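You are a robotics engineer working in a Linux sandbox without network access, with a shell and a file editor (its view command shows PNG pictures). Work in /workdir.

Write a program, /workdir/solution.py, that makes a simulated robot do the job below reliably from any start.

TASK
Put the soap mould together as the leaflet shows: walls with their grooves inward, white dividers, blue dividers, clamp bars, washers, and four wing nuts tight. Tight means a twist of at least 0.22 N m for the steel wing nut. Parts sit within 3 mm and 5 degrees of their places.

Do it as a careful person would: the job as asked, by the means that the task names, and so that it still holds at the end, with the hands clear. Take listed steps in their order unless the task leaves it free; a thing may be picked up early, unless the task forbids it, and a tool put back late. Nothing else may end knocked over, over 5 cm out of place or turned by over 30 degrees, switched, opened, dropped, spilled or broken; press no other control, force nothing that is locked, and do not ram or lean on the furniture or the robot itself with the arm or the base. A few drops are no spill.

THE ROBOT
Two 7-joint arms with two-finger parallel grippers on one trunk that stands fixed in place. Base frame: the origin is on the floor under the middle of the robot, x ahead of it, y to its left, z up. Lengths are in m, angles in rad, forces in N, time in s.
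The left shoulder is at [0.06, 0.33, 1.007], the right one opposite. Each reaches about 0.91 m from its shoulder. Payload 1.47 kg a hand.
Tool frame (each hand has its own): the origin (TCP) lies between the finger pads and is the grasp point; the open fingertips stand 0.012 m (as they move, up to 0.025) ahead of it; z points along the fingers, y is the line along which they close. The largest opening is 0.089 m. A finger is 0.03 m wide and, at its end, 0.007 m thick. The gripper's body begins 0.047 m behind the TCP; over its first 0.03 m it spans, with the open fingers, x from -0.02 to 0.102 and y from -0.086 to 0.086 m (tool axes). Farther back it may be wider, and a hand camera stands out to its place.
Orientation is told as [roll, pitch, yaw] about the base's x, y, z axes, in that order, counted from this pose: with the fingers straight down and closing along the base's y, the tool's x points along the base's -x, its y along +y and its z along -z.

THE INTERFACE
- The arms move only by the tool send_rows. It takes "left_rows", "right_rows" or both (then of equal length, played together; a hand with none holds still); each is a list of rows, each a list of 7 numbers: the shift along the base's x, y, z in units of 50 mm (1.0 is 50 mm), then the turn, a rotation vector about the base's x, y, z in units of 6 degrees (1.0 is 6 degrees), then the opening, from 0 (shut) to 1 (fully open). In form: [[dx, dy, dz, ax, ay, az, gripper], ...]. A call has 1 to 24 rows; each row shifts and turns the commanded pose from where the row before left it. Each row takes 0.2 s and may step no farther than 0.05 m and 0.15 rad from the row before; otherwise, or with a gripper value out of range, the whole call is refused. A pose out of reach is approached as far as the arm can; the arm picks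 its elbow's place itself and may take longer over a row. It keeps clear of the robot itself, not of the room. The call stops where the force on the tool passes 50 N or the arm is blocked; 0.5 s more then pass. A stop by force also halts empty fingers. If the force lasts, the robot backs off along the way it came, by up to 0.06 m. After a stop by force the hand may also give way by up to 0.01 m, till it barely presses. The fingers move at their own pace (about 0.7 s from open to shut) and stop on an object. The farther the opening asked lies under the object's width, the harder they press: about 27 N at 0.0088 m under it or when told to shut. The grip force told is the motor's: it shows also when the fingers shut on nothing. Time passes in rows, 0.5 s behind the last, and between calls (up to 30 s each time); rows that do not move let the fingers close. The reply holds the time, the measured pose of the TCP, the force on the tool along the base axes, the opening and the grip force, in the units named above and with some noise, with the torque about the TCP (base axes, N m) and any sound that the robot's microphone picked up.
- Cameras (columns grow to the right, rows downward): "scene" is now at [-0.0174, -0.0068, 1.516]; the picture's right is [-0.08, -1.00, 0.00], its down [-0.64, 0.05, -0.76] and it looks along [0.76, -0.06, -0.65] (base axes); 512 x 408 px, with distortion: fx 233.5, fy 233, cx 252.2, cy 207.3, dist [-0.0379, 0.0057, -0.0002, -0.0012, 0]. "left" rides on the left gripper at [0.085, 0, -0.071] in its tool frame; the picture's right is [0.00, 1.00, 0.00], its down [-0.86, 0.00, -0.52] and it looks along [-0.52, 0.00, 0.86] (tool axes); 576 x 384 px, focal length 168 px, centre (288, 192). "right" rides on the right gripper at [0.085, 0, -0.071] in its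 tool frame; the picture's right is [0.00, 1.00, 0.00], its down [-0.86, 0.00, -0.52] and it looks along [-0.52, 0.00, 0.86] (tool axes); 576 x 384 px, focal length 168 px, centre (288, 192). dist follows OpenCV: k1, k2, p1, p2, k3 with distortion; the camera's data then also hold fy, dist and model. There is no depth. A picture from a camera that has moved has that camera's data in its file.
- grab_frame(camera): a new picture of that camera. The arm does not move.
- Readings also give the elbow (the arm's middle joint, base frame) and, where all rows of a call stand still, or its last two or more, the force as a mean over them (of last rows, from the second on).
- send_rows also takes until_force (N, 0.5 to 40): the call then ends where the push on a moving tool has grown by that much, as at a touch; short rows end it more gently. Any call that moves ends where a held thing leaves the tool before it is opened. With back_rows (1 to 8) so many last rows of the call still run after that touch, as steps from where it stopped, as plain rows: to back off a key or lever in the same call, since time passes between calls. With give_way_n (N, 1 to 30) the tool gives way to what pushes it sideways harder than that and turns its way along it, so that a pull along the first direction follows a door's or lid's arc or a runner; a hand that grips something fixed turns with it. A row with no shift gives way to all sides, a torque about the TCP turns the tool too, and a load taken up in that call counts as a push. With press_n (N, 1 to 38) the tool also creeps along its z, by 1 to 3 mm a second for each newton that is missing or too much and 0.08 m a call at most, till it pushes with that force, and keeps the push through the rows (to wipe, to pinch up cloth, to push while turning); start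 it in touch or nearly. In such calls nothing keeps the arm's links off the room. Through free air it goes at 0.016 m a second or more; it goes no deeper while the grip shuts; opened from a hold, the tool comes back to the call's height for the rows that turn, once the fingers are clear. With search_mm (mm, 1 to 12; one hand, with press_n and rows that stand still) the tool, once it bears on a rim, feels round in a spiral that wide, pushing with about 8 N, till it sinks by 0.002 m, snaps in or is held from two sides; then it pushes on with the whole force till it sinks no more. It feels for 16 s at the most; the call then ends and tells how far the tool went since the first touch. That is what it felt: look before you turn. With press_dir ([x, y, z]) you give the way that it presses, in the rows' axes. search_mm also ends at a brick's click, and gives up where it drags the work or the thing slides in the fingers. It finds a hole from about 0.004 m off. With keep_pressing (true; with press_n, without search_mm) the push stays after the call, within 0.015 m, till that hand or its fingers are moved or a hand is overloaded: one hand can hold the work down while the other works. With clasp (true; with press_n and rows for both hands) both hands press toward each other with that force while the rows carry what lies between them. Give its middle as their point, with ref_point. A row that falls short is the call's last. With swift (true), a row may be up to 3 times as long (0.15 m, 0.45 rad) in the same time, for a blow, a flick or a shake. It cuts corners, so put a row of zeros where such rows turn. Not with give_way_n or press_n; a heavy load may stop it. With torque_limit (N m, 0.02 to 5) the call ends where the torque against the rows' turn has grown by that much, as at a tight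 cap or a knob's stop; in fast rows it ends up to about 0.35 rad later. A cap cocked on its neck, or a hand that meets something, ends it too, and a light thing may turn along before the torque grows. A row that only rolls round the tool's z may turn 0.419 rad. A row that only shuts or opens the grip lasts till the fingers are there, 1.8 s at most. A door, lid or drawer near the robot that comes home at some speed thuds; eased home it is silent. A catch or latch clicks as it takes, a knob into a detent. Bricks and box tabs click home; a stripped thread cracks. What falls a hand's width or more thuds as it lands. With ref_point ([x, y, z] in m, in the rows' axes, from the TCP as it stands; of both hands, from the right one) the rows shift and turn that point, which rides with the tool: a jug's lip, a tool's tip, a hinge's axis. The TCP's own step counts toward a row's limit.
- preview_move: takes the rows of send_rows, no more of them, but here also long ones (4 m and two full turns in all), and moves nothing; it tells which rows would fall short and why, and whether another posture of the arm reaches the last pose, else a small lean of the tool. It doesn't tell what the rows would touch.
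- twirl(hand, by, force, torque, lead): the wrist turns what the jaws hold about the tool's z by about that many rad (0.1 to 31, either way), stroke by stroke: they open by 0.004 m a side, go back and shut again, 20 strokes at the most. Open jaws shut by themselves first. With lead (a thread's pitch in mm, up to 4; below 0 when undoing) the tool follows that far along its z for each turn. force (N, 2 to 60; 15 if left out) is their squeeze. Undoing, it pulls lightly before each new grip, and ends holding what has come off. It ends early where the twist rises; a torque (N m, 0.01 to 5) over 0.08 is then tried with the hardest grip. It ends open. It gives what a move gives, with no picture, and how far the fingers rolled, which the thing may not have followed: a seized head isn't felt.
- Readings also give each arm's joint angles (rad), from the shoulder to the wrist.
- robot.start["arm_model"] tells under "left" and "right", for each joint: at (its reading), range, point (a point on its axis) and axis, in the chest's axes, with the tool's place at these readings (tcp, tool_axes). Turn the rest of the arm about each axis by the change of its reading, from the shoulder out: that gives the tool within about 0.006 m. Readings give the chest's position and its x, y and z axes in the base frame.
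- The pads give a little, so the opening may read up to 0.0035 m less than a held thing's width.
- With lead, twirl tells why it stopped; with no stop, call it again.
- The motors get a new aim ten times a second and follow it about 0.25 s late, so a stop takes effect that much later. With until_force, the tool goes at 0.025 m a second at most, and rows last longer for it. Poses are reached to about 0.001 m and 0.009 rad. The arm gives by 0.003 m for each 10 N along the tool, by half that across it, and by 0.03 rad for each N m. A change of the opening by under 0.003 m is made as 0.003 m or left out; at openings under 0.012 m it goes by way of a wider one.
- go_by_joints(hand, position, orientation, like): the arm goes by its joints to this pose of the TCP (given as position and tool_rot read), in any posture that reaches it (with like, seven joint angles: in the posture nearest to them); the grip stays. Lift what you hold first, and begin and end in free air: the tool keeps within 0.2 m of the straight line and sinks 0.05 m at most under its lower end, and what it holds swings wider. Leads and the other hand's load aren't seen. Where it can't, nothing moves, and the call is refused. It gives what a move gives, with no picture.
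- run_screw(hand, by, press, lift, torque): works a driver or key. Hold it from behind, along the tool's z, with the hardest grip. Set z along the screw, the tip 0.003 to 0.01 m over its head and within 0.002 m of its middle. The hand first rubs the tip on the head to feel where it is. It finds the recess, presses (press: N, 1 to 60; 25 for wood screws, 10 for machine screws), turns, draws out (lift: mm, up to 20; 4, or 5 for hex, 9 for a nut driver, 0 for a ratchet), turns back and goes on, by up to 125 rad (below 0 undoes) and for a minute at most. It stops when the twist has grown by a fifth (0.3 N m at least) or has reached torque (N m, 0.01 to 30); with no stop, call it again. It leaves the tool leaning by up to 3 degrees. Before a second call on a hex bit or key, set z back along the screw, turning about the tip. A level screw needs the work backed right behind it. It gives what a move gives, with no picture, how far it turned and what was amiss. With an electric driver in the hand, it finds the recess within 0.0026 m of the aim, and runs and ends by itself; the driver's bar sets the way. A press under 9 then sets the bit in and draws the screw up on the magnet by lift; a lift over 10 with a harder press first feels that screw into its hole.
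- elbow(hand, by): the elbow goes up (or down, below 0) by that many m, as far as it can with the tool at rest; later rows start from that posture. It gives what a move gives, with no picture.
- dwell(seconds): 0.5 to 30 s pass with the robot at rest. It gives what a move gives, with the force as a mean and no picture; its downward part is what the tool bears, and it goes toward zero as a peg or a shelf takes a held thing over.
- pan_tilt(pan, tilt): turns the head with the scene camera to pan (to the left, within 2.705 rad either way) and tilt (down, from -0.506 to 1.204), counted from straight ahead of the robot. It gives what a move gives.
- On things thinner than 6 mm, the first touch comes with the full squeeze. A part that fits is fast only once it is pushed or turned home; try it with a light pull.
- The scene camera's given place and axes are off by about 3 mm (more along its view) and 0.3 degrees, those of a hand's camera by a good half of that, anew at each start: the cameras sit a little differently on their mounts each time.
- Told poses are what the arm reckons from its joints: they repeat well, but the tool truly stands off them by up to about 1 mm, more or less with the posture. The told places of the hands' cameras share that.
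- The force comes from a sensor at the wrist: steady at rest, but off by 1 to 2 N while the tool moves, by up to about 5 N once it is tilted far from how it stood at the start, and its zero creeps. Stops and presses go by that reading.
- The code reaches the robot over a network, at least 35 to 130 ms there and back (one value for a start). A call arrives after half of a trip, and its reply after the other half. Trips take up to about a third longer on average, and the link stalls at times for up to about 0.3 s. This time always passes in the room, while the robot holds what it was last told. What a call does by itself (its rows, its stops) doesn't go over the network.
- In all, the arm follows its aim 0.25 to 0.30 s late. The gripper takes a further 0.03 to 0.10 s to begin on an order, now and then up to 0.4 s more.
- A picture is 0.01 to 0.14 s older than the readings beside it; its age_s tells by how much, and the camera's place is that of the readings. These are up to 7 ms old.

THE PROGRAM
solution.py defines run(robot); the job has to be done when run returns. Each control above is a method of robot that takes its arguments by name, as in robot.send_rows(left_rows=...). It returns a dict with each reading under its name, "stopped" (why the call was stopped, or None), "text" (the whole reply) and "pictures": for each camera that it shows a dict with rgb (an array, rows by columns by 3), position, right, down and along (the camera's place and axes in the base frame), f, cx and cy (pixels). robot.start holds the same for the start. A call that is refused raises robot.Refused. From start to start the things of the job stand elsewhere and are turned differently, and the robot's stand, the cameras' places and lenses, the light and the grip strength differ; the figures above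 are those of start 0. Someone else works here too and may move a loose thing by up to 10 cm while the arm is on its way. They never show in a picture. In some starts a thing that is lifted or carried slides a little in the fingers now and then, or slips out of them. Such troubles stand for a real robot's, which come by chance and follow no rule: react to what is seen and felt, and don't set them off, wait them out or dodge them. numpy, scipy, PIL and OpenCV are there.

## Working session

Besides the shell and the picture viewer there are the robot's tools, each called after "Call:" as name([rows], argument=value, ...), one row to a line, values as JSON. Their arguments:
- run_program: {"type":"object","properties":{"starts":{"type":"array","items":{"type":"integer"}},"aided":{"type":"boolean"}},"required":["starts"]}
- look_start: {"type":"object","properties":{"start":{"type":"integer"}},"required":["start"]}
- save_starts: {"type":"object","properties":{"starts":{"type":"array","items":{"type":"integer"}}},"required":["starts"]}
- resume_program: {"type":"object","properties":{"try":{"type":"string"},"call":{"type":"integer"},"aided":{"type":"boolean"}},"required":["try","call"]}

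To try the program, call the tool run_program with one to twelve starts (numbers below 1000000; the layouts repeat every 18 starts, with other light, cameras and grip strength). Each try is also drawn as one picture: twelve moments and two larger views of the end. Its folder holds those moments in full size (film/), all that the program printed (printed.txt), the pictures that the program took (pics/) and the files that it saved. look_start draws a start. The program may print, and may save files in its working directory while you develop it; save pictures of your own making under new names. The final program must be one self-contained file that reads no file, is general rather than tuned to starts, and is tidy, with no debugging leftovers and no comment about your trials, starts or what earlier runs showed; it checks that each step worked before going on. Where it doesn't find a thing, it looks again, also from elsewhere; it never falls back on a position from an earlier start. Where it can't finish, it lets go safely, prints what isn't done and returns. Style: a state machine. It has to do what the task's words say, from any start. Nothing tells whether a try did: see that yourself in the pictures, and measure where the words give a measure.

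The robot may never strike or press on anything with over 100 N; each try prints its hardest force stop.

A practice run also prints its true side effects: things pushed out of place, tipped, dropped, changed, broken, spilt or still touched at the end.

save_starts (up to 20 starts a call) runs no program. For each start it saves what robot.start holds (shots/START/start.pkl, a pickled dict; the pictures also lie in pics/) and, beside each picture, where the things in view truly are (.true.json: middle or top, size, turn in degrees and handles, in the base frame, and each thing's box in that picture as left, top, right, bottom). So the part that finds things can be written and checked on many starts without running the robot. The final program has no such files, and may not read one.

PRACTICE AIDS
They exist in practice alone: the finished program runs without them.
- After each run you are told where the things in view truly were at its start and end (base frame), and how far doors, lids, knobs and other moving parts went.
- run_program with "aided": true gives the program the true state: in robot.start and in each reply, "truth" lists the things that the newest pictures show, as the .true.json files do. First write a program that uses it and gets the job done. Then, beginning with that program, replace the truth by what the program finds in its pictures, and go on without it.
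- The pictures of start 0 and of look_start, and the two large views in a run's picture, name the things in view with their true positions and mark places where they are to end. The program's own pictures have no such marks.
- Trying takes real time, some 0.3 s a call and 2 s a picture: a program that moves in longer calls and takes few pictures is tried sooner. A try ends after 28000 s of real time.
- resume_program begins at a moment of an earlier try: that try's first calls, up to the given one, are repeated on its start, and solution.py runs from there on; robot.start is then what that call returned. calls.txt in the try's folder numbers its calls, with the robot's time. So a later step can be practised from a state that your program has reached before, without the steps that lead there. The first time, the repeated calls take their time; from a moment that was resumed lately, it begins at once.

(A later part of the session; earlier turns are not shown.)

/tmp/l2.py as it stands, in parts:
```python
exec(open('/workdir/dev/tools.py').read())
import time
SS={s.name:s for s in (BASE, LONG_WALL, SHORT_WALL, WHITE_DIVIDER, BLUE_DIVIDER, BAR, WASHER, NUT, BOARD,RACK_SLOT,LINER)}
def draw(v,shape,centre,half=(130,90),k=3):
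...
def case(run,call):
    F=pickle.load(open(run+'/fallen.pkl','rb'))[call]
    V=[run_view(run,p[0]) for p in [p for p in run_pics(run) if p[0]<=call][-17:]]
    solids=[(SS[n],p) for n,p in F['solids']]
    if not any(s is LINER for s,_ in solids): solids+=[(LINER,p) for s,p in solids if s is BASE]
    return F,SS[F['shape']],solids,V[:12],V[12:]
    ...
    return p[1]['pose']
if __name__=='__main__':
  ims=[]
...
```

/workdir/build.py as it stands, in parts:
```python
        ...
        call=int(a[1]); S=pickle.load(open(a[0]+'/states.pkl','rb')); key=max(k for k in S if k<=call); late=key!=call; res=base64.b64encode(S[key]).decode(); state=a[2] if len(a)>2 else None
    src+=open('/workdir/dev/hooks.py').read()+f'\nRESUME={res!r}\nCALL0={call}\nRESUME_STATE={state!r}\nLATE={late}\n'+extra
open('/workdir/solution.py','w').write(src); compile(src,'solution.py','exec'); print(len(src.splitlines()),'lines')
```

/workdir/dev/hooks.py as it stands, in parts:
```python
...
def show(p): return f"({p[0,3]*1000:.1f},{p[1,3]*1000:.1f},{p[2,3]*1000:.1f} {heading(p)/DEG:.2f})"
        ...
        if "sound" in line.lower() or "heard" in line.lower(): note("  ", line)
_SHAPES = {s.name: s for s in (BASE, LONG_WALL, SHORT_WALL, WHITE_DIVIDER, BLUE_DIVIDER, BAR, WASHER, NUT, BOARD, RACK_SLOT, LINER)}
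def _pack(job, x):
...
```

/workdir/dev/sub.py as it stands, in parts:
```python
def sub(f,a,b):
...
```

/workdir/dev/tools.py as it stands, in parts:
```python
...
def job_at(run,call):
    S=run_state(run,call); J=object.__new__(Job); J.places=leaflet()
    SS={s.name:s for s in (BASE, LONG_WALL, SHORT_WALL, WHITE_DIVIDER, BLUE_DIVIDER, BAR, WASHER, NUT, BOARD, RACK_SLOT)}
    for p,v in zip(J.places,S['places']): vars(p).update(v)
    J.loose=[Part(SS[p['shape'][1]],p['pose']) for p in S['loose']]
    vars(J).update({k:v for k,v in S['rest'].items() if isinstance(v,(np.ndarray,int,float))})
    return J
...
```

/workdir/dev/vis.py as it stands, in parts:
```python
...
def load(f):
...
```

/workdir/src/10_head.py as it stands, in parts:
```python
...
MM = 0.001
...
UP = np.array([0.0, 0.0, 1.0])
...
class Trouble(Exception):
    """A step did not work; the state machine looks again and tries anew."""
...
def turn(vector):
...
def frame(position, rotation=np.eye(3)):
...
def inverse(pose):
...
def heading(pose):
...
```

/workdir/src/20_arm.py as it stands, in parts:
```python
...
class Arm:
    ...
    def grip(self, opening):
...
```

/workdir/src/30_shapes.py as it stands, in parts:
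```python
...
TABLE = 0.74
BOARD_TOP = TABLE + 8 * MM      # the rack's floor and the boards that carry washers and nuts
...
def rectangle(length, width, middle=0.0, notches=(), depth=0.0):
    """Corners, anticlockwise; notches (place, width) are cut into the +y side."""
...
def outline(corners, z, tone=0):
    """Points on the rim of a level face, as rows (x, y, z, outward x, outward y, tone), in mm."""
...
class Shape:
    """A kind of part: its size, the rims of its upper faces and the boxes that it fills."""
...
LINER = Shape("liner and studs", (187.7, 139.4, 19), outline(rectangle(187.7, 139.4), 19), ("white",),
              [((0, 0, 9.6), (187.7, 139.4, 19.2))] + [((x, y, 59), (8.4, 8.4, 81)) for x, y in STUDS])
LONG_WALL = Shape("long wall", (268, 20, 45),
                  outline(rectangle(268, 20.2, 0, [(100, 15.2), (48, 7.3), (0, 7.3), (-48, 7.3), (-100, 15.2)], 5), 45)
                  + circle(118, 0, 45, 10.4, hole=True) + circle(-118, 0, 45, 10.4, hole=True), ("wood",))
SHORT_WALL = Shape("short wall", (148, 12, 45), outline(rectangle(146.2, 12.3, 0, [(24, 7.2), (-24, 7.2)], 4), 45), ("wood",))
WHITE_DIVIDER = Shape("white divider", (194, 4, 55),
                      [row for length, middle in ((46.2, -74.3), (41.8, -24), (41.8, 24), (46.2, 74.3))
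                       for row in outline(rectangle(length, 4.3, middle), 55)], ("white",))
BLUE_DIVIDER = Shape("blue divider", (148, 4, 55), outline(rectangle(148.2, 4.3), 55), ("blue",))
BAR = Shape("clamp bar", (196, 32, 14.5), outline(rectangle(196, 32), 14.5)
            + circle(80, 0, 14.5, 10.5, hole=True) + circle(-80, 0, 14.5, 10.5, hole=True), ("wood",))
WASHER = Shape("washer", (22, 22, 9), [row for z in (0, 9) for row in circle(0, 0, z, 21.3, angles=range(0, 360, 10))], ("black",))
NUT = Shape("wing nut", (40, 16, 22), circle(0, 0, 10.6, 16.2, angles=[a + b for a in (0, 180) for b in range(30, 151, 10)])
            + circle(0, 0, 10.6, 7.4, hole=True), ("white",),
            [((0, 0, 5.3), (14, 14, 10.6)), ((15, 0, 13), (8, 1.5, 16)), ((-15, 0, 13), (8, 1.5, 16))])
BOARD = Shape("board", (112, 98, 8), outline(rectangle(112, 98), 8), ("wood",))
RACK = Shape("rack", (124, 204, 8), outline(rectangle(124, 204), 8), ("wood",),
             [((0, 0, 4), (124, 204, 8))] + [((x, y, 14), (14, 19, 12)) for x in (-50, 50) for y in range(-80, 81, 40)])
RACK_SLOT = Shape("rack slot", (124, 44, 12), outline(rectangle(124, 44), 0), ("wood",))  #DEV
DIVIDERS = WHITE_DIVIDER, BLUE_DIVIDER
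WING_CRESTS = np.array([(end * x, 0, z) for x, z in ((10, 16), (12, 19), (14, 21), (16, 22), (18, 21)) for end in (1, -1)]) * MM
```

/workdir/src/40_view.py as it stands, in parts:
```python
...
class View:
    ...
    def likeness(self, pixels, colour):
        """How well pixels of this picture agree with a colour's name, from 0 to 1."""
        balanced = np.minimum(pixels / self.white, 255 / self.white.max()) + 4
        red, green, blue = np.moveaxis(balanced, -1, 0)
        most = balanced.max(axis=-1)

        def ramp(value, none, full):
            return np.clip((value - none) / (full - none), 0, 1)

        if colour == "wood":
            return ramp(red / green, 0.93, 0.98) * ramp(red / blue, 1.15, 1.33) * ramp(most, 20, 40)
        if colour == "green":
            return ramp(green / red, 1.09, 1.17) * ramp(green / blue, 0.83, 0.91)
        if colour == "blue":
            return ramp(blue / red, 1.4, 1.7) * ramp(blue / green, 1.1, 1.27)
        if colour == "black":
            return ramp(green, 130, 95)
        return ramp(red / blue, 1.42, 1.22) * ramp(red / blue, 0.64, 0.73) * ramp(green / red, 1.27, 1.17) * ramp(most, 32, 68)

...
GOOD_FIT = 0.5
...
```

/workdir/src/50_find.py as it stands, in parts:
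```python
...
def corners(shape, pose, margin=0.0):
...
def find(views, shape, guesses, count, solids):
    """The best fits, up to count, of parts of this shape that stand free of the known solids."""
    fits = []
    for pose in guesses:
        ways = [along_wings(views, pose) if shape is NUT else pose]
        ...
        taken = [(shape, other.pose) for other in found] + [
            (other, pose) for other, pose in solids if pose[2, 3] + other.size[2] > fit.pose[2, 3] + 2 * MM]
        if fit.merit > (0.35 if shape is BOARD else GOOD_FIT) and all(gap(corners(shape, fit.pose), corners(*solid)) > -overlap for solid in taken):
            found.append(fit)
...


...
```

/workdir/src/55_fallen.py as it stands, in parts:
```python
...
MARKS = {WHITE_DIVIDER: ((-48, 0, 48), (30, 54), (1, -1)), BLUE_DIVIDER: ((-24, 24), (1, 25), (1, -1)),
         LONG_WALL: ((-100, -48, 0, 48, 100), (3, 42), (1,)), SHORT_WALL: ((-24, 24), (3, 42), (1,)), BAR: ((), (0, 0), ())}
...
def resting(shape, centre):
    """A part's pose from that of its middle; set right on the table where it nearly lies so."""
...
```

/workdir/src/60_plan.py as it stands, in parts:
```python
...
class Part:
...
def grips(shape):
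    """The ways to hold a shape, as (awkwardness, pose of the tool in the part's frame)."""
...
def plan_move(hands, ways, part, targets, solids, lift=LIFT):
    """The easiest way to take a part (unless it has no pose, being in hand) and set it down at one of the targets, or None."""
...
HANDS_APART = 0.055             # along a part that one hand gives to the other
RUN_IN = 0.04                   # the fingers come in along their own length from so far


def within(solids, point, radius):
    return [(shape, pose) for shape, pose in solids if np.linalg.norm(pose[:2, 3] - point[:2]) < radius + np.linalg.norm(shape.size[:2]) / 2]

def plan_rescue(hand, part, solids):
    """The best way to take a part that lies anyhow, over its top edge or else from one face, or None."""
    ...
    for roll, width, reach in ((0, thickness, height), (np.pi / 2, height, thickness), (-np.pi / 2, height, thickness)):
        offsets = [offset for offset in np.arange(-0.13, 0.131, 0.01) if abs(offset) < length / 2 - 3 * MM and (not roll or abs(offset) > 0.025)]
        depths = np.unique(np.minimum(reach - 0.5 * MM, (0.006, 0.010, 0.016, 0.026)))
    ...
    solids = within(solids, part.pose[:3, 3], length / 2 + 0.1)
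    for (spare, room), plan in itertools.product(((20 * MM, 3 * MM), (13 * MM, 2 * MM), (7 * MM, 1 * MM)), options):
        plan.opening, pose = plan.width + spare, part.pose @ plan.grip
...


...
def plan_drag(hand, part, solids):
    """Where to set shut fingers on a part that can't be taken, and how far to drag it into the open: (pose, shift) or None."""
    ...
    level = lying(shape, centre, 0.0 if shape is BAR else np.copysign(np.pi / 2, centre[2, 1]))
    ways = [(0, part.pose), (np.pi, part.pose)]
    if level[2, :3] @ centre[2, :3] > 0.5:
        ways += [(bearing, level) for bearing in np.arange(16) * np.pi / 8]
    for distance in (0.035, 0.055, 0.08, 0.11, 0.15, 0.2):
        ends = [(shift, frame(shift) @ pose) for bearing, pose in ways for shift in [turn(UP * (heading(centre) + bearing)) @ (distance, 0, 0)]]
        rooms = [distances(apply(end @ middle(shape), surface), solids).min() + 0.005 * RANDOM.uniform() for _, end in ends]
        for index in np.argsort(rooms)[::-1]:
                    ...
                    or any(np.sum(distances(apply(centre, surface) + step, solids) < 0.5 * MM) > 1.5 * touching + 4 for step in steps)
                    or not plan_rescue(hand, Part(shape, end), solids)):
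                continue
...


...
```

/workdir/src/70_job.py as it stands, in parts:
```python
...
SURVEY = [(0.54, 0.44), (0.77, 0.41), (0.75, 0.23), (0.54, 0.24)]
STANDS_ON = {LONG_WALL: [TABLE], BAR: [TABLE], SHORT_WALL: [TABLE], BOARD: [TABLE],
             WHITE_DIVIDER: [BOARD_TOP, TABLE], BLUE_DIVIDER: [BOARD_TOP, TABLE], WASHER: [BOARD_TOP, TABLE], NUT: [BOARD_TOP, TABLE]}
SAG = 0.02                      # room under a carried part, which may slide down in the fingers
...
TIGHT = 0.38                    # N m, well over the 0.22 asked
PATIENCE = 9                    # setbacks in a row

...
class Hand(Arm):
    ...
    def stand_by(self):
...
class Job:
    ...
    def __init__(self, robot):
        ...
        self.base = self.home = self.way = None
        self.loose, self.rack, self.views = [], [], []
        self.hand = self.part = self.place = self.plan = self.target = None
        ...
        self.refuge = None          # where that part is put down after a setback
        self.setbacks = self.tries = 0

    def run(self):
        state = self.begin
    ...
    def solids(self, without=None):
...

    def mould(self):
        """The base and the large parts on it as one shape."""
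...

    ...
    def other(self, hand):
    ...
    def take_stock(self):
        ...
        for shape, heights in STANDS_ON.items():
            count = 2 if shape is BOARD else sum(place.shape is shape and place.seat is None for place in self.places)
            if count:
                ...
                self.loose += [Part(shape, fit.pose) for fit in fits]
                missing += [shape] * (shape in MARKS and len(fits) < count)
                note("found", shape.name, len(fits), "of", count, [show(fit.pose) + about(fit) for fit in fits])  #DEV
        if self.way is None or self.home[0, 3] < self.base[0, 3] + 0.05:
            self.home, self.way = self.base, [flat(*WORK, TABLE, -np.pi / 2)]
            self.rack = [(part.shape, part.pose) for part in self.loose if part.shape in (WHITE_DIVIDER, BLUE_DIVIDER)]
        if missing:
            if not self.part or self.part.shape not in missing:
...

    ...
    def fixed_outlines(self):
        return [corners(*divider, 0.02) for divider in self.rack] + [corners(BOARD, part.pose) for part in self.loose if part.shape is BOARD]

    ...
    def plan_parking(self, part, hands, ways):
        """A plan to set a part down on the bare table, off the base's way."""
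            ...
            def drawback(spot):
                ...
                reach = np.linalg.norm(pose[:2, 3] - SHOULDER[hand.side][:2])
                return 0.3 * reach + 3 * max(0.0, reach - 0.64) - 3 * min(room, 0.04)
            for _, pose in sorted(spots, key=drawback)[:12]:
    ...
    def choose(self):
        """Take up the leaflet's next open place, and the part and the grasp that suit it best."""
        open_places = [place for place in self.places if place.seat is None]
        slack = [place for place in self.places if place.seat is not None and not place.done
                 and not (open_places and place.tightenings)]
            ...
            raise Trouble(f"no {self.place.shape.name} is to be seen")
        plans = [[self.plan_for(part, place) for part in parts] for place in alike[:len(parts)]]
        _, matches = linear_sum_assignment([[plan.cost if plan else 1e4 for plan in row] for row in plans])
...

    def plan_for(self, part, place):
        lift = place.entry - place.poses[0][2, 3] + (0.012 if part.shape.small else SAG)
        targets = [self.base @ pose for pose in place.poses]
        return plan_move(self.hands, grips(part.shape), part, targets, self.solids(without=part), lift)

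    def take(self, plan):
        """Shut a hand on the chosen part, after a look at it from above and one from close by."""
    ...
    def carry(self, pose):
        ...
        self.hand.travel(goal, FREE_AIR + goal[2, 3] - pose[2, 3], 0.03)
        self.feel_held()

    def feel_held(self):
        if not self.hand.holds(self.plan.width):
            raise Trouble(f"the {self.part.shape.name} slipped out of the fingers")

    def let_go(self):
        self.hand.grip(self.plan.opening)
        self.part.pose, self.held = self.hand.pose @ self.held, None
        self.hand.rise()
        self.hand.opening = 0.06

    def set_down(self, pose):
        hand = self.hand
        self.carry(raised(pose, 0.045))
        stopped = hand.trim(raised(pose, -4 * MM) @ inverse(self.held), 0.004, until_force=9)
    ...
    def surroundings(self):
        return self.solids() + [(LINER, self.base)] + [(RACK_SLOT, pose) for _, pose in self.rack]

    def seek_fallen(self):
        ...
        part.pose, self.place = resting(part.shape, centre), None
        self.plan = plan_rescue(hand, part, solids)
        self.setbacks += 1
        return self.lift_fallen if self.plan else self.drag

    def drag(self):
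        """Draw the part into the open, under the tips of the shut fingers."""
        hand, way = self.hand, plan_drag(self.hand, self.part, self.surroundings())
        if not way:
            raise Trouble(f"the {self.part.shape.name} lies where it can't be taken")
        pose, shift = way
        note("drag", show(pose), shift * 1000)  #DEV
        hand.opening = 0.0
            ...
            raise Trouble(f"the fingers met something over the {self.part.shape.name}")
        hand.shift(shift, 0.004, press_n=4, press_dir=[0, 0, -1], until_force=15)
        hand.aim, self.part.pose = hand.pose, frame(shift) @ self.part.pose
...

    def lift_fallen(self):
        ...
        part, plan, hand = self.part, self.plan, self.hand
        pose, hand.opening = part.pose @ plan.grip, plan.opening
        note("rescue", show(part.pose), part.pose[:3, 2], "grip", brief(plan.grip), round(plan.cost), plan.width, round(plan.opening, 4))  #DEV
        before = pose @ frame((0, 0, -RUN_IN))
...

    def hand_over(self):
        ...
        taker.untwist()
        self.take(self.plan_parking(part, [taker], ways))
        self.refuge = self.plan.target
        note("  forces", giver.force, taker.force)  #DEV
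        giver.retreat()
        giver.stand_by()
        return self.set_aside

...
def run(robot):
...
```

```bash
cd /workdir && python - <<'EOF'
exec(open('dev/sub.py').read())
sub('src/30_shapes.py','''RACK = Shape("rack", (124, 204, 8), outline(rectangle(124, 204), 8), ("wood",),
             [((0, 0, 4), (124, 204, 8))] + [((x, y, 14), (14, 19, 12))''','''RACK = Shape("rack", (120, 196, 8), outline(rectangle(120, 196), 8), ("wood",),
             [((0, 0, 4), (120, 196, 8))] + [((x, y, 14), (15, 18, 12))''')
sub('src/30_shapes.py','BOARD = Shape("board", (112, 98, 8), outline(rectangle(112, 98), 8)','BOARD = Shape("board", (110, 100, 8), outline(rectangle(110, 100), 8)')
sub('src/30_shapes.py','DIVIDERS = WHITE_DIVIDER, BLUE_DIVIDER\n','DIVIDERS = WHITE_DIVIDER, BLUE_DIVIDER\nHOLDERS = {BOARD: 2, RACK: 1}\n')
sub('src/40_view.py','ramp(blue / red, 1.4, 1.7) * ramp(blue / green, 1.1, 1.27)','ramp(blue / red, 1.55, 1.9) * ramp(blue / green, 1.2, 1.38)')
sub('src/50_find.py','''            (other, pose) for other, pose in solids if pose[2, 3] + other.size[2] > fit.pose[2, 3] + 2 * MM]
        if fit.merit > (0.35 if shape is BOARD else GOOD_FIT)''','''            (other, pose) for other, pose in solids if 2 * MM - other.size[2] < pose[2, 3] - fit.pose[2, 3] < shape.size[2] - 2 * MM]
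        if fit.merit > (0.35 if shape in HOLDERS else GOOD_FIT)''')
sub('src/70_job.py','''STANDS_ON = {LONG_WALL: [TABLE], BAR: [TABLE], SHORT_WALL: [TABLE], BOARD: [TABLE],
             WHITE_DIVIDER: [BOARD_TOP, TABLE], BLUE_DIVIDER: [BOARD_TOP, TABLE], WASHER: [BOARD_TOP, TABLE], NUT: [BOARD_TOP, TABLE]}''',
'''STANDS_ON = {LONG_WALL: [TABLE], BAR: [TABLE], SHORT_WALL: [TABLE], WHITE_DIVIDER: [BOARD_TOP], BLUE_DIVIDER: [BOARD_TOP],
             RACK: [TABLE], BOARD: [TABLE], WASHER: [BOARD_TOP, TABLE], NUT: [BOARD_TOP, TABLE]}''')
sub('src/70_job.py','PATIENCE = 9 ','PATIENCE = 16')
sub('src/70_job.py','self.loose, self.rack, self.views = [], [], []','self.loose, self.views = [], []')
sub('src/70_job.py','''        self.setbacks = self.tries = 0
''','''        self.setbacks = self.tries = 0
        self.fumbled = False        # whether the last grasp at a fallen part failed
''')
sub('src/70_job.py','''    def mould(self):''','''    def open_places(self):
        return [place for place in self.places if place.seat is None]

    def mould(self):''')
sub('src/70_job.py','count = 2 if shape is BOARD else sum(place.shape is shape and place.seat is None for place in self.places)','count = HOLDERS.get(shape, sum(place.shape is shape for place in self.open_places()))')
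sub('src/70_job.py','''                missing += [shape] * (shape in MARKS and len(fits) < count)
''','''                if shape in MARKS and len(fits) < count and (shape not in DIVIDERS or shape is self.open_places()[0].shape):
                    missing.append(shape)
''')
sub('src/70_job.py','''            self.rack = [(part.shape, part.pose) for part in self.loose if part.shape in (WHITE_DIVIDER, BLUE_DIVIDER)]
''','')
sub('src/70_job.py','''        return [corners(*divider, 0.02) for divider in self.rack] + [corners(BOARD, part.pose) for part in self.loose if part.shape is BOARD]''',
'''        return [corners(part.shape, part.pose, 0.01 * (part.shape in DIVIDERS)) for part in self.loose if part.shape in (*HOLDERS, *DIVIDERS)]''')
sub('src/70_job.py','''        open_places = [place for place in self.places if place.seat is None]
        slack''','''        open_places = self.open_places()
        slack''')
sub('src/70_job.py','self.plan_for(part, place) for part in parts','self.plan_for(part, place, self.hands, grips(part.shape)) for part in parts')
sub('src/70_job.py','def plan_for(self, part, place):','def plan_for(self, part, place, hands, ways):')
sub('src/70_job.py','return plan_move(self.hands, grips(part.shape), part, targets,','return plan_move(hands, ways, part, targets,')
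sub('src/70_job.py',"return self.solids() + [(LINER, self.base)] + [(RACK_SLOT, pose) for _, pose in self.rack]","return self.solids() + [(LINER, self.base)]")
sub('src/70_job.py','''        self.plan = plan_rescue(hand, part, solids)
        self.setbacks += 1
        return self.lift_fallen if self.plan else self.drag
''','''        self.plan = plan_rescue(hand, part, solids, ROOMY)
        self.setbacks += 1
        return self.lift_fallen if self.plan and not self.fumbled else self.drag
''')
sub('src/70_job.py','''        hand, way = self.hand, plan_drag(self.hand, self.part, self.surroundings())
        if not way:
            raise Trouble(f"the {self.part.shape.name} lies where it can't be taken")
        pose, shift = way
''','''        hand, way, self.fumbled = self.hand, plan_drag(self.hand, self.part, self.surroundings()), False
        if not way:
            self.plan = self.plan or plan_rescue(hand, self.part, self.surroundings(), CRAMPED)
            if not self.plan:
                raise Trouble(f"the {self.part.shape.name} lies where it can't be taken")
            return self.lift_fallen
        pose, shift = way
''')
sub('src/70_job.py','hand.shift(shift, 0.004, press_n=4','hand.shift(shift * (1, 1, 0), 0.004, press_n=4')
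sub('src/70_job.py','''        pose, hand.opening = part.pose @ plan.grip, plan.opening
''','''        pose, hand.opening, self.fumbled = part.pose @ plan.grip, plan.opening, True
''')
sub('src/70_job.py','''        self.feel_held()
        if plan.width != part.shape.size[1]:
            return self.hand_over
        plan.target = self.refuge = self.plan_parking(Part(part.shape, None), [hand], [(0, inverse(self.held))]).target
        return self.set_aside
''','''        self.feel_held()
        self.fumbled = False
        if plan.width != part.shape.size[1]:
            return self.hand_over
        onward, self.refuge = self.plan_onward(Part(part.shape, None), hand, [(0, inverse(self.held))])
        plan.target, plan.opening = onward.target, onward.opening
        return self.insert if self.place else self.set_aside

    def plan_onward(self, part, hand, ways):
        """A plan for a rescued part, and a spot to park it. A divider does not stand by itself and goes straight to its place."""
        parking, place = self.plan_parking(part, [hand], ways), self.open_places()[0]
        plan = self.plan_for(part, place, [hand], ways) if part.shape in DIVIDERS else None
        self.place = place if plan else None
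        return plan or parking, parking.target
''')
sub('src/70_job.py','''        self.take(self.plan_parking(part, [taker], ways))
        self.refuge = self.plan.target
''','''        plan, spot = self.plan_onward(part, taker, ways)
        self.take(plan)
        self.refuge = spot
''')
sub('src/70_job.py','''        giver.stand_by()
        return self.set_aside''','''        giver.stand_by()
        return self.insert if self.place else self.set_aside''')
sub('src/70_job.py','return 0.3 * reach + 3 * max(0.0, reach - 0.64) - 3 * min(room, 0.04)','return 0.3 * reach + 3 * max(0.0, reach - 0.64) - 3 * min(room, 0.085 if part.shape in DIVIDERS else 0.04)')

sub('src/60_plan.py','''RUN_IN = 0.04                   # the fingers come in along their own length from so far
''','''RUN_IN = 0.04                   # the fingers come in along their own length from so far
# How much wider than the part the jaws open, the room left around the fingers, and how near the part's end they may hold it.
ROOMY, CRAMPED = np.array([[(20, 3, 12), (13, 2.5, 12)], [(13, 1.5, 3), (7, 1, 3)]]) * MM
''')
sub('src/60_plan.py','def plan_rescue(hand, part, solids):','def plan_rescue(hand, part, solids, margins):')
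sub('src/60_plan.py','if abs(offset) < length / 2 - 3 * MM and','if abs(offset) < length / 2 - margins[0, 2] and')
sub('src/60_plan.py','for (spare, room), plan in itertools.product(((20 * MM, 3 * MM), (13 * MM, 2 * MM), (7 * MM, 1 * MM)), options):','for (spare, room, _), plan in itertools.product(margins, options):')
sub('src/60_plan.py','''    ways = [(0, part.pose), (np.pi, part.pose)]
    if level[2, :3] @ centre[2, :3] > 0.5:
        ways += [(bearing, level) for bearing in np.arange(16) * np.pi / 8]
    for distance in (0.035, 0.055, 0.08, 0.11, 0.15, 0.2):
        ends = [(shift, frame(shift) @ pose) for bearing, pose in ways for shift in [turn(UP * (heading(centre) + bearing)) @ (distance, 0, 0)]]
''','''    ways = [(way * np.array([1, 1, way[2] > 0]), part.pose) for way in (centre[:3, 0], -centre[:3, 0])]
    if level[2, :3] @ centre[2, :3] > 0.5:
        ways += [(turn(UP * (heading(centre) + bearing))[:, 0], level) for bearing in np.arange(16) * np.pi / 8]
    for distance in (0.035, 0.055, 0.08, 0.11, 0.15, 0.2):
        ends = [(distance * way, frame(distance * way) @ pose) for way, pose in ways]
''')
sub('src/60_plan.py','or not plan_rescue(hand, Part(shape, end), solids)):','or not plan_rescue(hand, Part(shape, end), solids, ROOMY)):')
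sub('dev/hooks.py',"BOARD, RACK_SLOT, LINER)}","BOARD, RACK_SLOT, LINER, RACK)}")
sub('dev/tools.py',"NUT, BOARD, RACK_SLOT)}","NUT, BOARD, RACK_SLOT, RACK)}")
sub('/tmp/l2.py',"RACK_SLOT,LINER)}","RACK_SLOT,LINER,RACK)}")
EOF
cat > /tmp/d1.py <<'EOF'
src=open('/tmp/l2.py').read(); exec(src[:src.index("if __name__")])
class L: readings=None
def hand(side):
    h=object.__new__(Hand); h.side=side; h.outward=1 if side=='left' else -1; return h
for a in sys.argv[1:]:
    run,*calls=a.split(':'); run=glob.glob('runs/'+run+'*')[0]
    for call,F in pickle.load(open(run+'/fallen.pkl','rb')).items():
        if calls and str(call) not in calls: continue
        shape=SS[F['shape']]; solids=[(SS[n],p) for n,p in F['solids']]; part=Part(shape,resting(shape,F['centre'])); h=hand(F['side'])
        t=time.time(); P=[plan_rescue(h,part,solids,m) for m in (ROOMY,CRAMPED)]; t1=time.time()-t; D=plan_drag(h,part,solids)
        print(run[5:],call,shape.name,show(F['centre']),[p and (round(p.grip[0,3]*1000),p.width,round(p.opening,3)) for p in P],D and (show(D[0]),(D[1]*1000).round().tolist()),round(t1,1),round(time.time()-t-t1,1))
EOF
python /tmp/d1.py 030_start67:389 030_start71:442:488 030_start72 030_start68 030_start69 025:165 026_start68:144
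```

```text
030_start67 389 white divider (489.9,-41.0,788.4 yaw -94.82 tilt 90.43) [None, None] None 0.2 0.4
030_start71 442 blue divider (638.8,-187.4,743.4 yaw -178.57 tilt 89.90) [None, None] ('(594.8,-204.4,769.0 yaw 1.43 tilt nan)', [51.0, -20.0, 0.0]) 0.1 0.4
030_start71 488 blue divider (720.6,-184.8,744.6 yaw -177.35 tilt 91.50) [None, (70, np.float64(0.055), np.float64(0.068))] None 0.1 16.0
030_start72 239 white divider (626.0,-210.7,752.8 yaw 170.69 tilt 90.87) [(-30, np.float64(0.055), np.float64(0.075)), (-40, np.float64(0.055), np.float64(0.068))] ('(626.0,-210.7,780.6 yaw -9.31 tilt 180.00)', [-34.0, 6.0, 3.0]) 0.1 0.1
030_start72 301 white divider (475.8,501.6,742.2 yaw 105.02 tilt 90.04) [(-30, np.float64(0.055), np.float64(0.075)), (30, np.float64(0.055), np.float64(0.068))] ('(475.8,501.6,769.0 yaw -74.98 tilt 180.00)', [-9.0, 34.0, 0.0]) 0.1 0.1
030_start72 362 white divider (615.5,-587.6,750.8 yaw 89.07 tilt 74.37) [(30, np.float64(0.055), np.float64(0.075)), (-30, np.float64(0.055), np.float64(0.068))] ('(616.1,-587.6,779.6 yaw -90.93 tilt 180.00)', [32.0, -14.0, 0.0]) 0.1 0.2
030_start72 406 white divider (628.6,-591.7,742.8 yaw 89.44 tilt 90.04) [None, None] ('(628.6,-591.7,769.0 yaw -90.56 tilt 180.00)', [-0.0, -35.0, 0.0]) 0.2 0.1
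030_start72 452 white divider (659.7,-601.7,743.1 yaw 89.31 tilt 90.03) [(30, np.float64(0.055), np.float64(0.075)), (-30, np.float64(0.055), np.float64(0.068))] ('(659.7,-601.7,769.0 yaw -90.69 tilt 180.00)', [-13.0, 32.0, 0.0]) 0.1 0.2
030_start68 144 long wall (645.2,33.9,785.5 yaw 95.94 tilt 170.00) [(0, np.float64(0.02), np.float64(0.04)), (0, np.float64(0.02), np.float64(0.033))] ('(649.3,-6.1,827.9 yaw 95.94 tilt nan)', [4.0, -34.0, -0.0]) 0.2 0.2
030_start68 346 white divider (591.1,-73.5,807.1 yaw 47.23 tilt 92.25) [(40, np.float64(0.055), np.float64(0.075)), (30, np.float64(0.055), np.float64(0.068))] ('(591.0,-73.4,834.5 yaw 47.23 tilt 180.00)', [-24.0, -26.0, -0.0]) 0.1 0.1
030_start68 463 white divider (469.5,467.9,742.0 yaw 14.96 tilt 90.03) [(30, np.float64(0.055), np.float64(0.075)), (-30, np.float64(0.055), np.float64(0.068))] ('(469.5,467.9,769.0 yaw 14.96 tilt nan)', [18.0, 30.0, 0.0]) 0.1 0.1
030_start68 575 blue divider (555.9,-15.7,816.8 yaw 0.76 tilt 89.18) [(-30, np.float64(0.055), np.float64(0.075)), (30, np.float64(0.055), np.float64(0.068))] ('(600.3,-15.1,839.2 yaw -179.24 tilt 180.00)', [35.0, 0.0, -0.0]) 0.0 0.1
030_start68 636 blue divider (481.9,514.1,767.7 yaw -90.17 tilt 0.71) [(0, np.float64(0.004), np.float64(0.024)), (0, np.float64(0.004), np.float64(0.017))] None 0.1 0.0
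030_start69 172 long wall (474.6,287.7,750.9 yaw -104.48 tilt 90.88) [(-30, np.float64(0.045), np.float64(0.065)), (30, np.float64(0.045), np.float64(0.058))] ('(474.6,287.7,785.0 yaw 75.52 tilt 180.00)', [38.0, 145.0, -0.0]) 0.2 0.2
030_start69 383 white divider (500.9,-56.5,791.7 yaw -93.55 tilt 91.70) [None, (60, np.float64(0.055), np.float64(0.062))] ('(504.5,1.6,804.7 yaw 86.45 tilt 180.00)', [2.0, 33.0, -0.0]) 0.2 0.1
025_start66 165 long wall (662.0,160.0,771.6 yaw 173.59 tilt 85.76) [(-30, np.float64(0.045), np.float64(0.065)), (-40, np.float64(0.045), np.float64(0.058))] ('(663.5,173.5,806.1 yaw -6.41 tilt 180.00)', [35.0, -4.0, -0.0]) 0.2 1.9
026_start68 144 long wall (658.2,31.4,773.9 yaw 92.63 tilt 90.98) [(-24, np.float64(0.045), np.float64(0.065)), (-24, np.float64(0.045), np.float64(0.058))] ('(658.1,31.4,810.8 yaw -87.37 tilt 180.00)', [26.0, -24.0, 0.0]) 0.2 0.2<string>:20: RuntimeWarning: invalid value encountered in arccos
```

```bash
cd /workdir && wc -l src/*.py && cat src/10_head.py src/20_arm.py
```

```text
   56 src/10_head.py
  200 src/20_arm.py
   76 src/30_shapes.py
  194 src/40_view.py
  124 src/50_find.py
  164 src/55_fallen.py
  265 src/60_plan.py
  723 src/70_job.py
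 1802 total
import contextlib
import itertools

import cv2
import numpy as np
from scipy import ndimage
from scipy.optimize import linear_sum_assignment
from scipy.spatial.transform import Rotation

MM = 0.001
DEG = np.pi / 180
UP = np.array([0.0, 0.0, 1.0])
RANDOM = np.random.default_rng(0)


class Trouble(Exception):
    """A step did not work; the state machine looks again and tries anew."""


def wrap(angle, period=2 * np.pi):
    return (angle + period / 2) % period - period / 2


def turn(vector):
    return Rotation.from_rotvec(np.asarray(vector, float)).as_matrix()


def frame(position, rotation=np.eye(3)):
    pose = np.eye(4)
    pose[:3, :3], pose[:3, 3] = rotation, position
    return pose


def flat(x, y, z, yaw=0.0):
    return frame((x, y, z), turn(UP * yaw))


def raised(pose, by):
    return flat(0, 0, by) @ pose


def apply(pose, points):
    """Points as moved by a pose, or by each of a row of poses."""
    return np.asarray(points, float) @ pose[..., :3, :3].swapaxes(-1, -2) + (pose[:3, 3] if pose.ndim == 2 else pose[:, None, :3, 3])


def inverse(pose):
    return frame(-pose[:3, :3].T @ pose[:3, 3], pose[:3, :3].T)


def heading(pose):
    return np.arctan2(pose[1, 0], pose[0, 0])


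def rotation_between(start, end):
    return Rotation.from_matrix(end[:3, :3] @ start[:3, :3].T).as_rotvec()


# --------------------------------------------------------------------------- arms

POINTING_DOWN = np.diag([-1.0, 1.0, -1.0])
FULL_OPENING = 0.089
FINGERTIP = 0.025               # how far the nearly shut fingers stand ahead of the TCP
SHOULDER = {"left": np.array([0.06, 0.33, 1.007]), "right": np.array([0.06, -0.33, 1.007])}
WRIST_REACH = 0.649             # shoulder to wrist, stretched
WRIST_BACK, WRIST_ASIDE = 0.247, 0.076
SPARE_REACH = 0.007


def fingertip(opening):
    """How far the fingers stand ahead of the TCP."""
    return np.interp(opening, (0.032, 0.045, 0.055, 0.068, FULL_OPENING), (FINGERTIP, 0.0234, 0.0217, 0.0191, 0.0122))


def tool(position, yaw, lean=0.0):
    """A tool pose. The camera is on the side yaw + 180 degrees; lean raises that side."""
    return frame(position, turn(UP * yaw) @ turn((0, lean, 0)) @ POINTING_DOWN)


def tool_yaw(pose):
    return np.arctan2(-pose[0, 1], pose[1, 1])


class Link:
    """The robot and its newest readings."""

    def __init__(self, robot):
        self.robot = robot
        self.readings = robot.start
        self.count = CALL0  #DEV

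    def call(self, control, **arguments):
        self.count += 1  #DEV
        try:
            reply = getattr(self.robot, control)(**arguments)
        except self.robot.Refused as refusal:
            raise Trouble(f"{control} was refused: {refusal}") from None
        trace(self, control, arguments, reply)  #DEV
        if "left_position" in reply:
            self.readings = reply
        return reply


class Arm:
    """One arm, moved by absolute tool poses."""

    def __init__(self, link, side):
        self.link, self.side = link, side
        self.outward = 1 if side == "left" else -1
        self.aim = self.pose
        self.opening = self.width

    def reading(self, name):
        return self.link.readings[f"{self.side}_{name}"]

    @property
    def pose(self):
        rotation = Rotation.from_euler("xyz", self.reading("tool_rot")).as_matrix()
        return frame(self.reading("position"), rotation @ POINTING_DOWN)

    @property
    def position(self):
        return np.array(self.reading("position"))

    @property
    def width(self):
        return self.reading("width")

    @property
    def force(self):
        return np.array(self.reading("contact_force"))

    def spare_reach(self, pose):
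        """How far the arm is from being stretched at this pose."""
        axis = pose[:3, 2]
        span = pose[:3, 3] - WRIST_BACK * axis - SHOULDER[self.side]
        along = span @ axis
        across = np.linalg.norm(span - along * axis) - WRIST_ASIDE
        return WRIST_REACH - np.hypot(along, across)

    def wrist_angle(self, pose):
        """The last joint's place at this pose, from 0 to 2 pi; both ends are out of its range."""
        span = pose[:3, 3] - WRIST_BACK * pose[:3, 2] - SHOULDER[self.side]
        return (tool_yaw(pose) - np.arctan2(span[1], span[0])) % (2 * np.pi)

    def yaw_change(self, goal):
        """The turn to the goal's yaw that keeps the last joint within its range."""
        now = np.pi + self.outward * self.reading("joint angles")[6]
        rough = self.wrist_angle(goal) - now
        return rough + wrap(tool_yaw(goal) - tool_yaw(self.aim) - rough)

    def within_reach(self, pose):
        """The pose, drawn toward the shoulder as far as is needed to reach it."""
        inward = (SHOULDER[self.side] - pose[:3, 3]) * (1, 1, 0)
        while self.spare_reach(pose) < SPARE_REACH:
            pose = frame(pose[:3, 3] + 0.005 * inward, pose[:3, :3])
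        return pose

    def path(self, goal, step, swing=0.14, spin=None, start=None):
        """Poses from the start, or the present aim, to the goal, a row apart."""
        start = self.aim if start is None else start
        spin = self.yaw_change(goal) if spin is None else spin
        shift = goal[:3, 3] - start[:3, 3]
        tilt = Rotation.from_matrix(start[:3, :3].T @ turn(-UP * spin) @ goal[:3, :3]).as_rotvec()
        count = int(np.ceil(max(1, np.linalg.norm(shift) / step, np.hypot(spin, np.linalg.norm(tilt)) / swing)))
        return [frame(start[:3, 3] + shift * part, turn(UP * spin * part) @ start[:3, :3] @ turn(tilt * part))
                for part in np.arange(1, count + 1) / count]

    def arch(self, goal, height, step=0.04):
        """A path that rises to a height, crosses over and comes down on the goal."""
        rise, fall = (self.within_reach(raised(pose, max(0.0, height - pose[2, 3]))) for pose in (self.aim, goal))
        poses = self.path(rise, step, spin=0.0) if self.aim[2, 3] < height else []
        poses += self.path(fall, step, start=poses[-1] if poses else None)
        return poses + self.path(goal, 0.6 * step, spin=0.0, start=fall)

    def rows(self, poses):
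        rows = []
        for before, after in zip([self.aim] + poses, poses):
            shift, rotation = after[:3, 3] - before[:3, 3], rotation_between(before, after)
            rows.append([*map(float, shift / 0.05), *map(float, rotation / (6 * DEG)),
                         float(np.clip(self.opening / FULL_OPENING, 0, 1))])
        return rows

    def move(self, goal, step=0.04, swing=0.14, spin=None, **stops):
        """Go straight to a pose. Returns why the arm stopped early, or None."""
        return follow({self: self.path(goal, step, swing, spin)}, **stops)

    def trim(self, goal, step, **stops):
        """Go to a pose close by."""
        return self.move(goal, step, spin=wrap(tool_yaw(goal) - tool_yaw(self.aim)), **stops)

    def spin(self, angle, swing, **stops):
        return self.move(frame(self.aim[:3, 3], turn(UP * angle) @ self.aim[:3, :3]), swing=swing, spin=angle, **stops)

    def twist_holds(self, least):
        """Whether the clockwise twist on the tool is at least so much, as the median of several readings."""
        twists = [self.reading("ft_torque")[2]]
        while len(twists) < 5 and np.median(twists) > 0.8 * least:
            self.link.call("dwell", seconds=0.5)
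            twists.append(self.reading("ft_torque")[2])
        note("      ", twists) if len(twists) > 1 else None  #DEV
        return np.median(twists) >= least

    def shift(self, by, step=0.02, **stops):
        goal = frame(self.aim[:3, 3] + by, self.aim[:3, :3])
        return self.move(goal, step, spin=0.0, **stops)

    def travel(self, goal, height, step=0.04):
        """Go to a pose through free air."""
        stopped = follow({self: self.arch(goal, height, step)})
        if stopped:
            raise Trouble(f"the {self.side} arm stopped on its way: {stopped}")

    def untwist(self):
        """Bring the elbow back on top, as a twisted shoulder runs into its stop on a long reach."""
        if abs(self.reading("joint angles")[2]) > 0.6:
            pose = self.within_reach(raised(self.aim, max(0.0, 0.95 - self.aim[2, 3])))
            self.move(pose, spin=0.0)
            x, y, _ = pose[:3, 3] - SHOULDER[self.side]
            like = [-self.outward * np.arctan2(y, x), 0.3, 0, 2, 0, 0.9, self.outward * (self.wrist_angle(pose) - np.pi)]
            orientation = Rotation.from_matrix(pose[:3, :3] @ POINTING_DOWN).as_euler("xyz")
            before = self.reading("joint angles")  #DEV
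            self.link.call("go_by_joints", hand=self.side, position=pose[:3, 3].tolist(), orientation=orientation.tolist(),
                           like=list(map(float, like)))
            note("untwist", self.side, before, self.reading("joint angles"), brief(inverse(pose) @ self.pose))  #DEV

    def grip(self, opening):
        self.opening = opening
        follow({self: [self.aim]})
        return self.width

    def anchor(self):
        """In free air the measured pose scatters about the true aim by half a servo step."""
        pose = self.pose
        offset = np.clip(0.7 * (self.aim[:3, 3] - pose[:3, 3]), -0.6 * MM, 0.6 * MM)
        twist = np.clip(0.7 * rotation_between(pose, self.aim), -0.005, 0.005)
        self.aim = frame(pose[:3, 3] + offset, turn(twist) @ pose[:3, :3])


def follow(paths, **stops):
    """Play the arms' paths together. Returns why they stopped early, or None."""
    length = max(map(len, paths.values()))
    paths = {arm: poses + poses[-1:] * (length - len(poses)) for arm, poses in paths.items()}
    link = next(iter(paths)).link
    for first in range(0, length, 24):
        pieces = {arm: poses[first:first + 24] for arm, poses in paths.items()}
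        reply = link.call("send_rows", **{f"{arm.side}_rows": arm.rows(poses) for arm, poses in pieces.items()}, **stops)
        stopped = reply["stopped"] or ("out of reach" if "out of reach" in reply["text"] else None)
        for arm, poses in pieces.items():
            moved = np.linalg.norm(poses[-1][:3, 3] - arm.aim[:3, 3]) > 0.02
            arm.aim = arm.pose if stopped else poses[-1]
            if moved and not stops:
                arm.anchor()
        if stopped:
            return stopped
    return None
```

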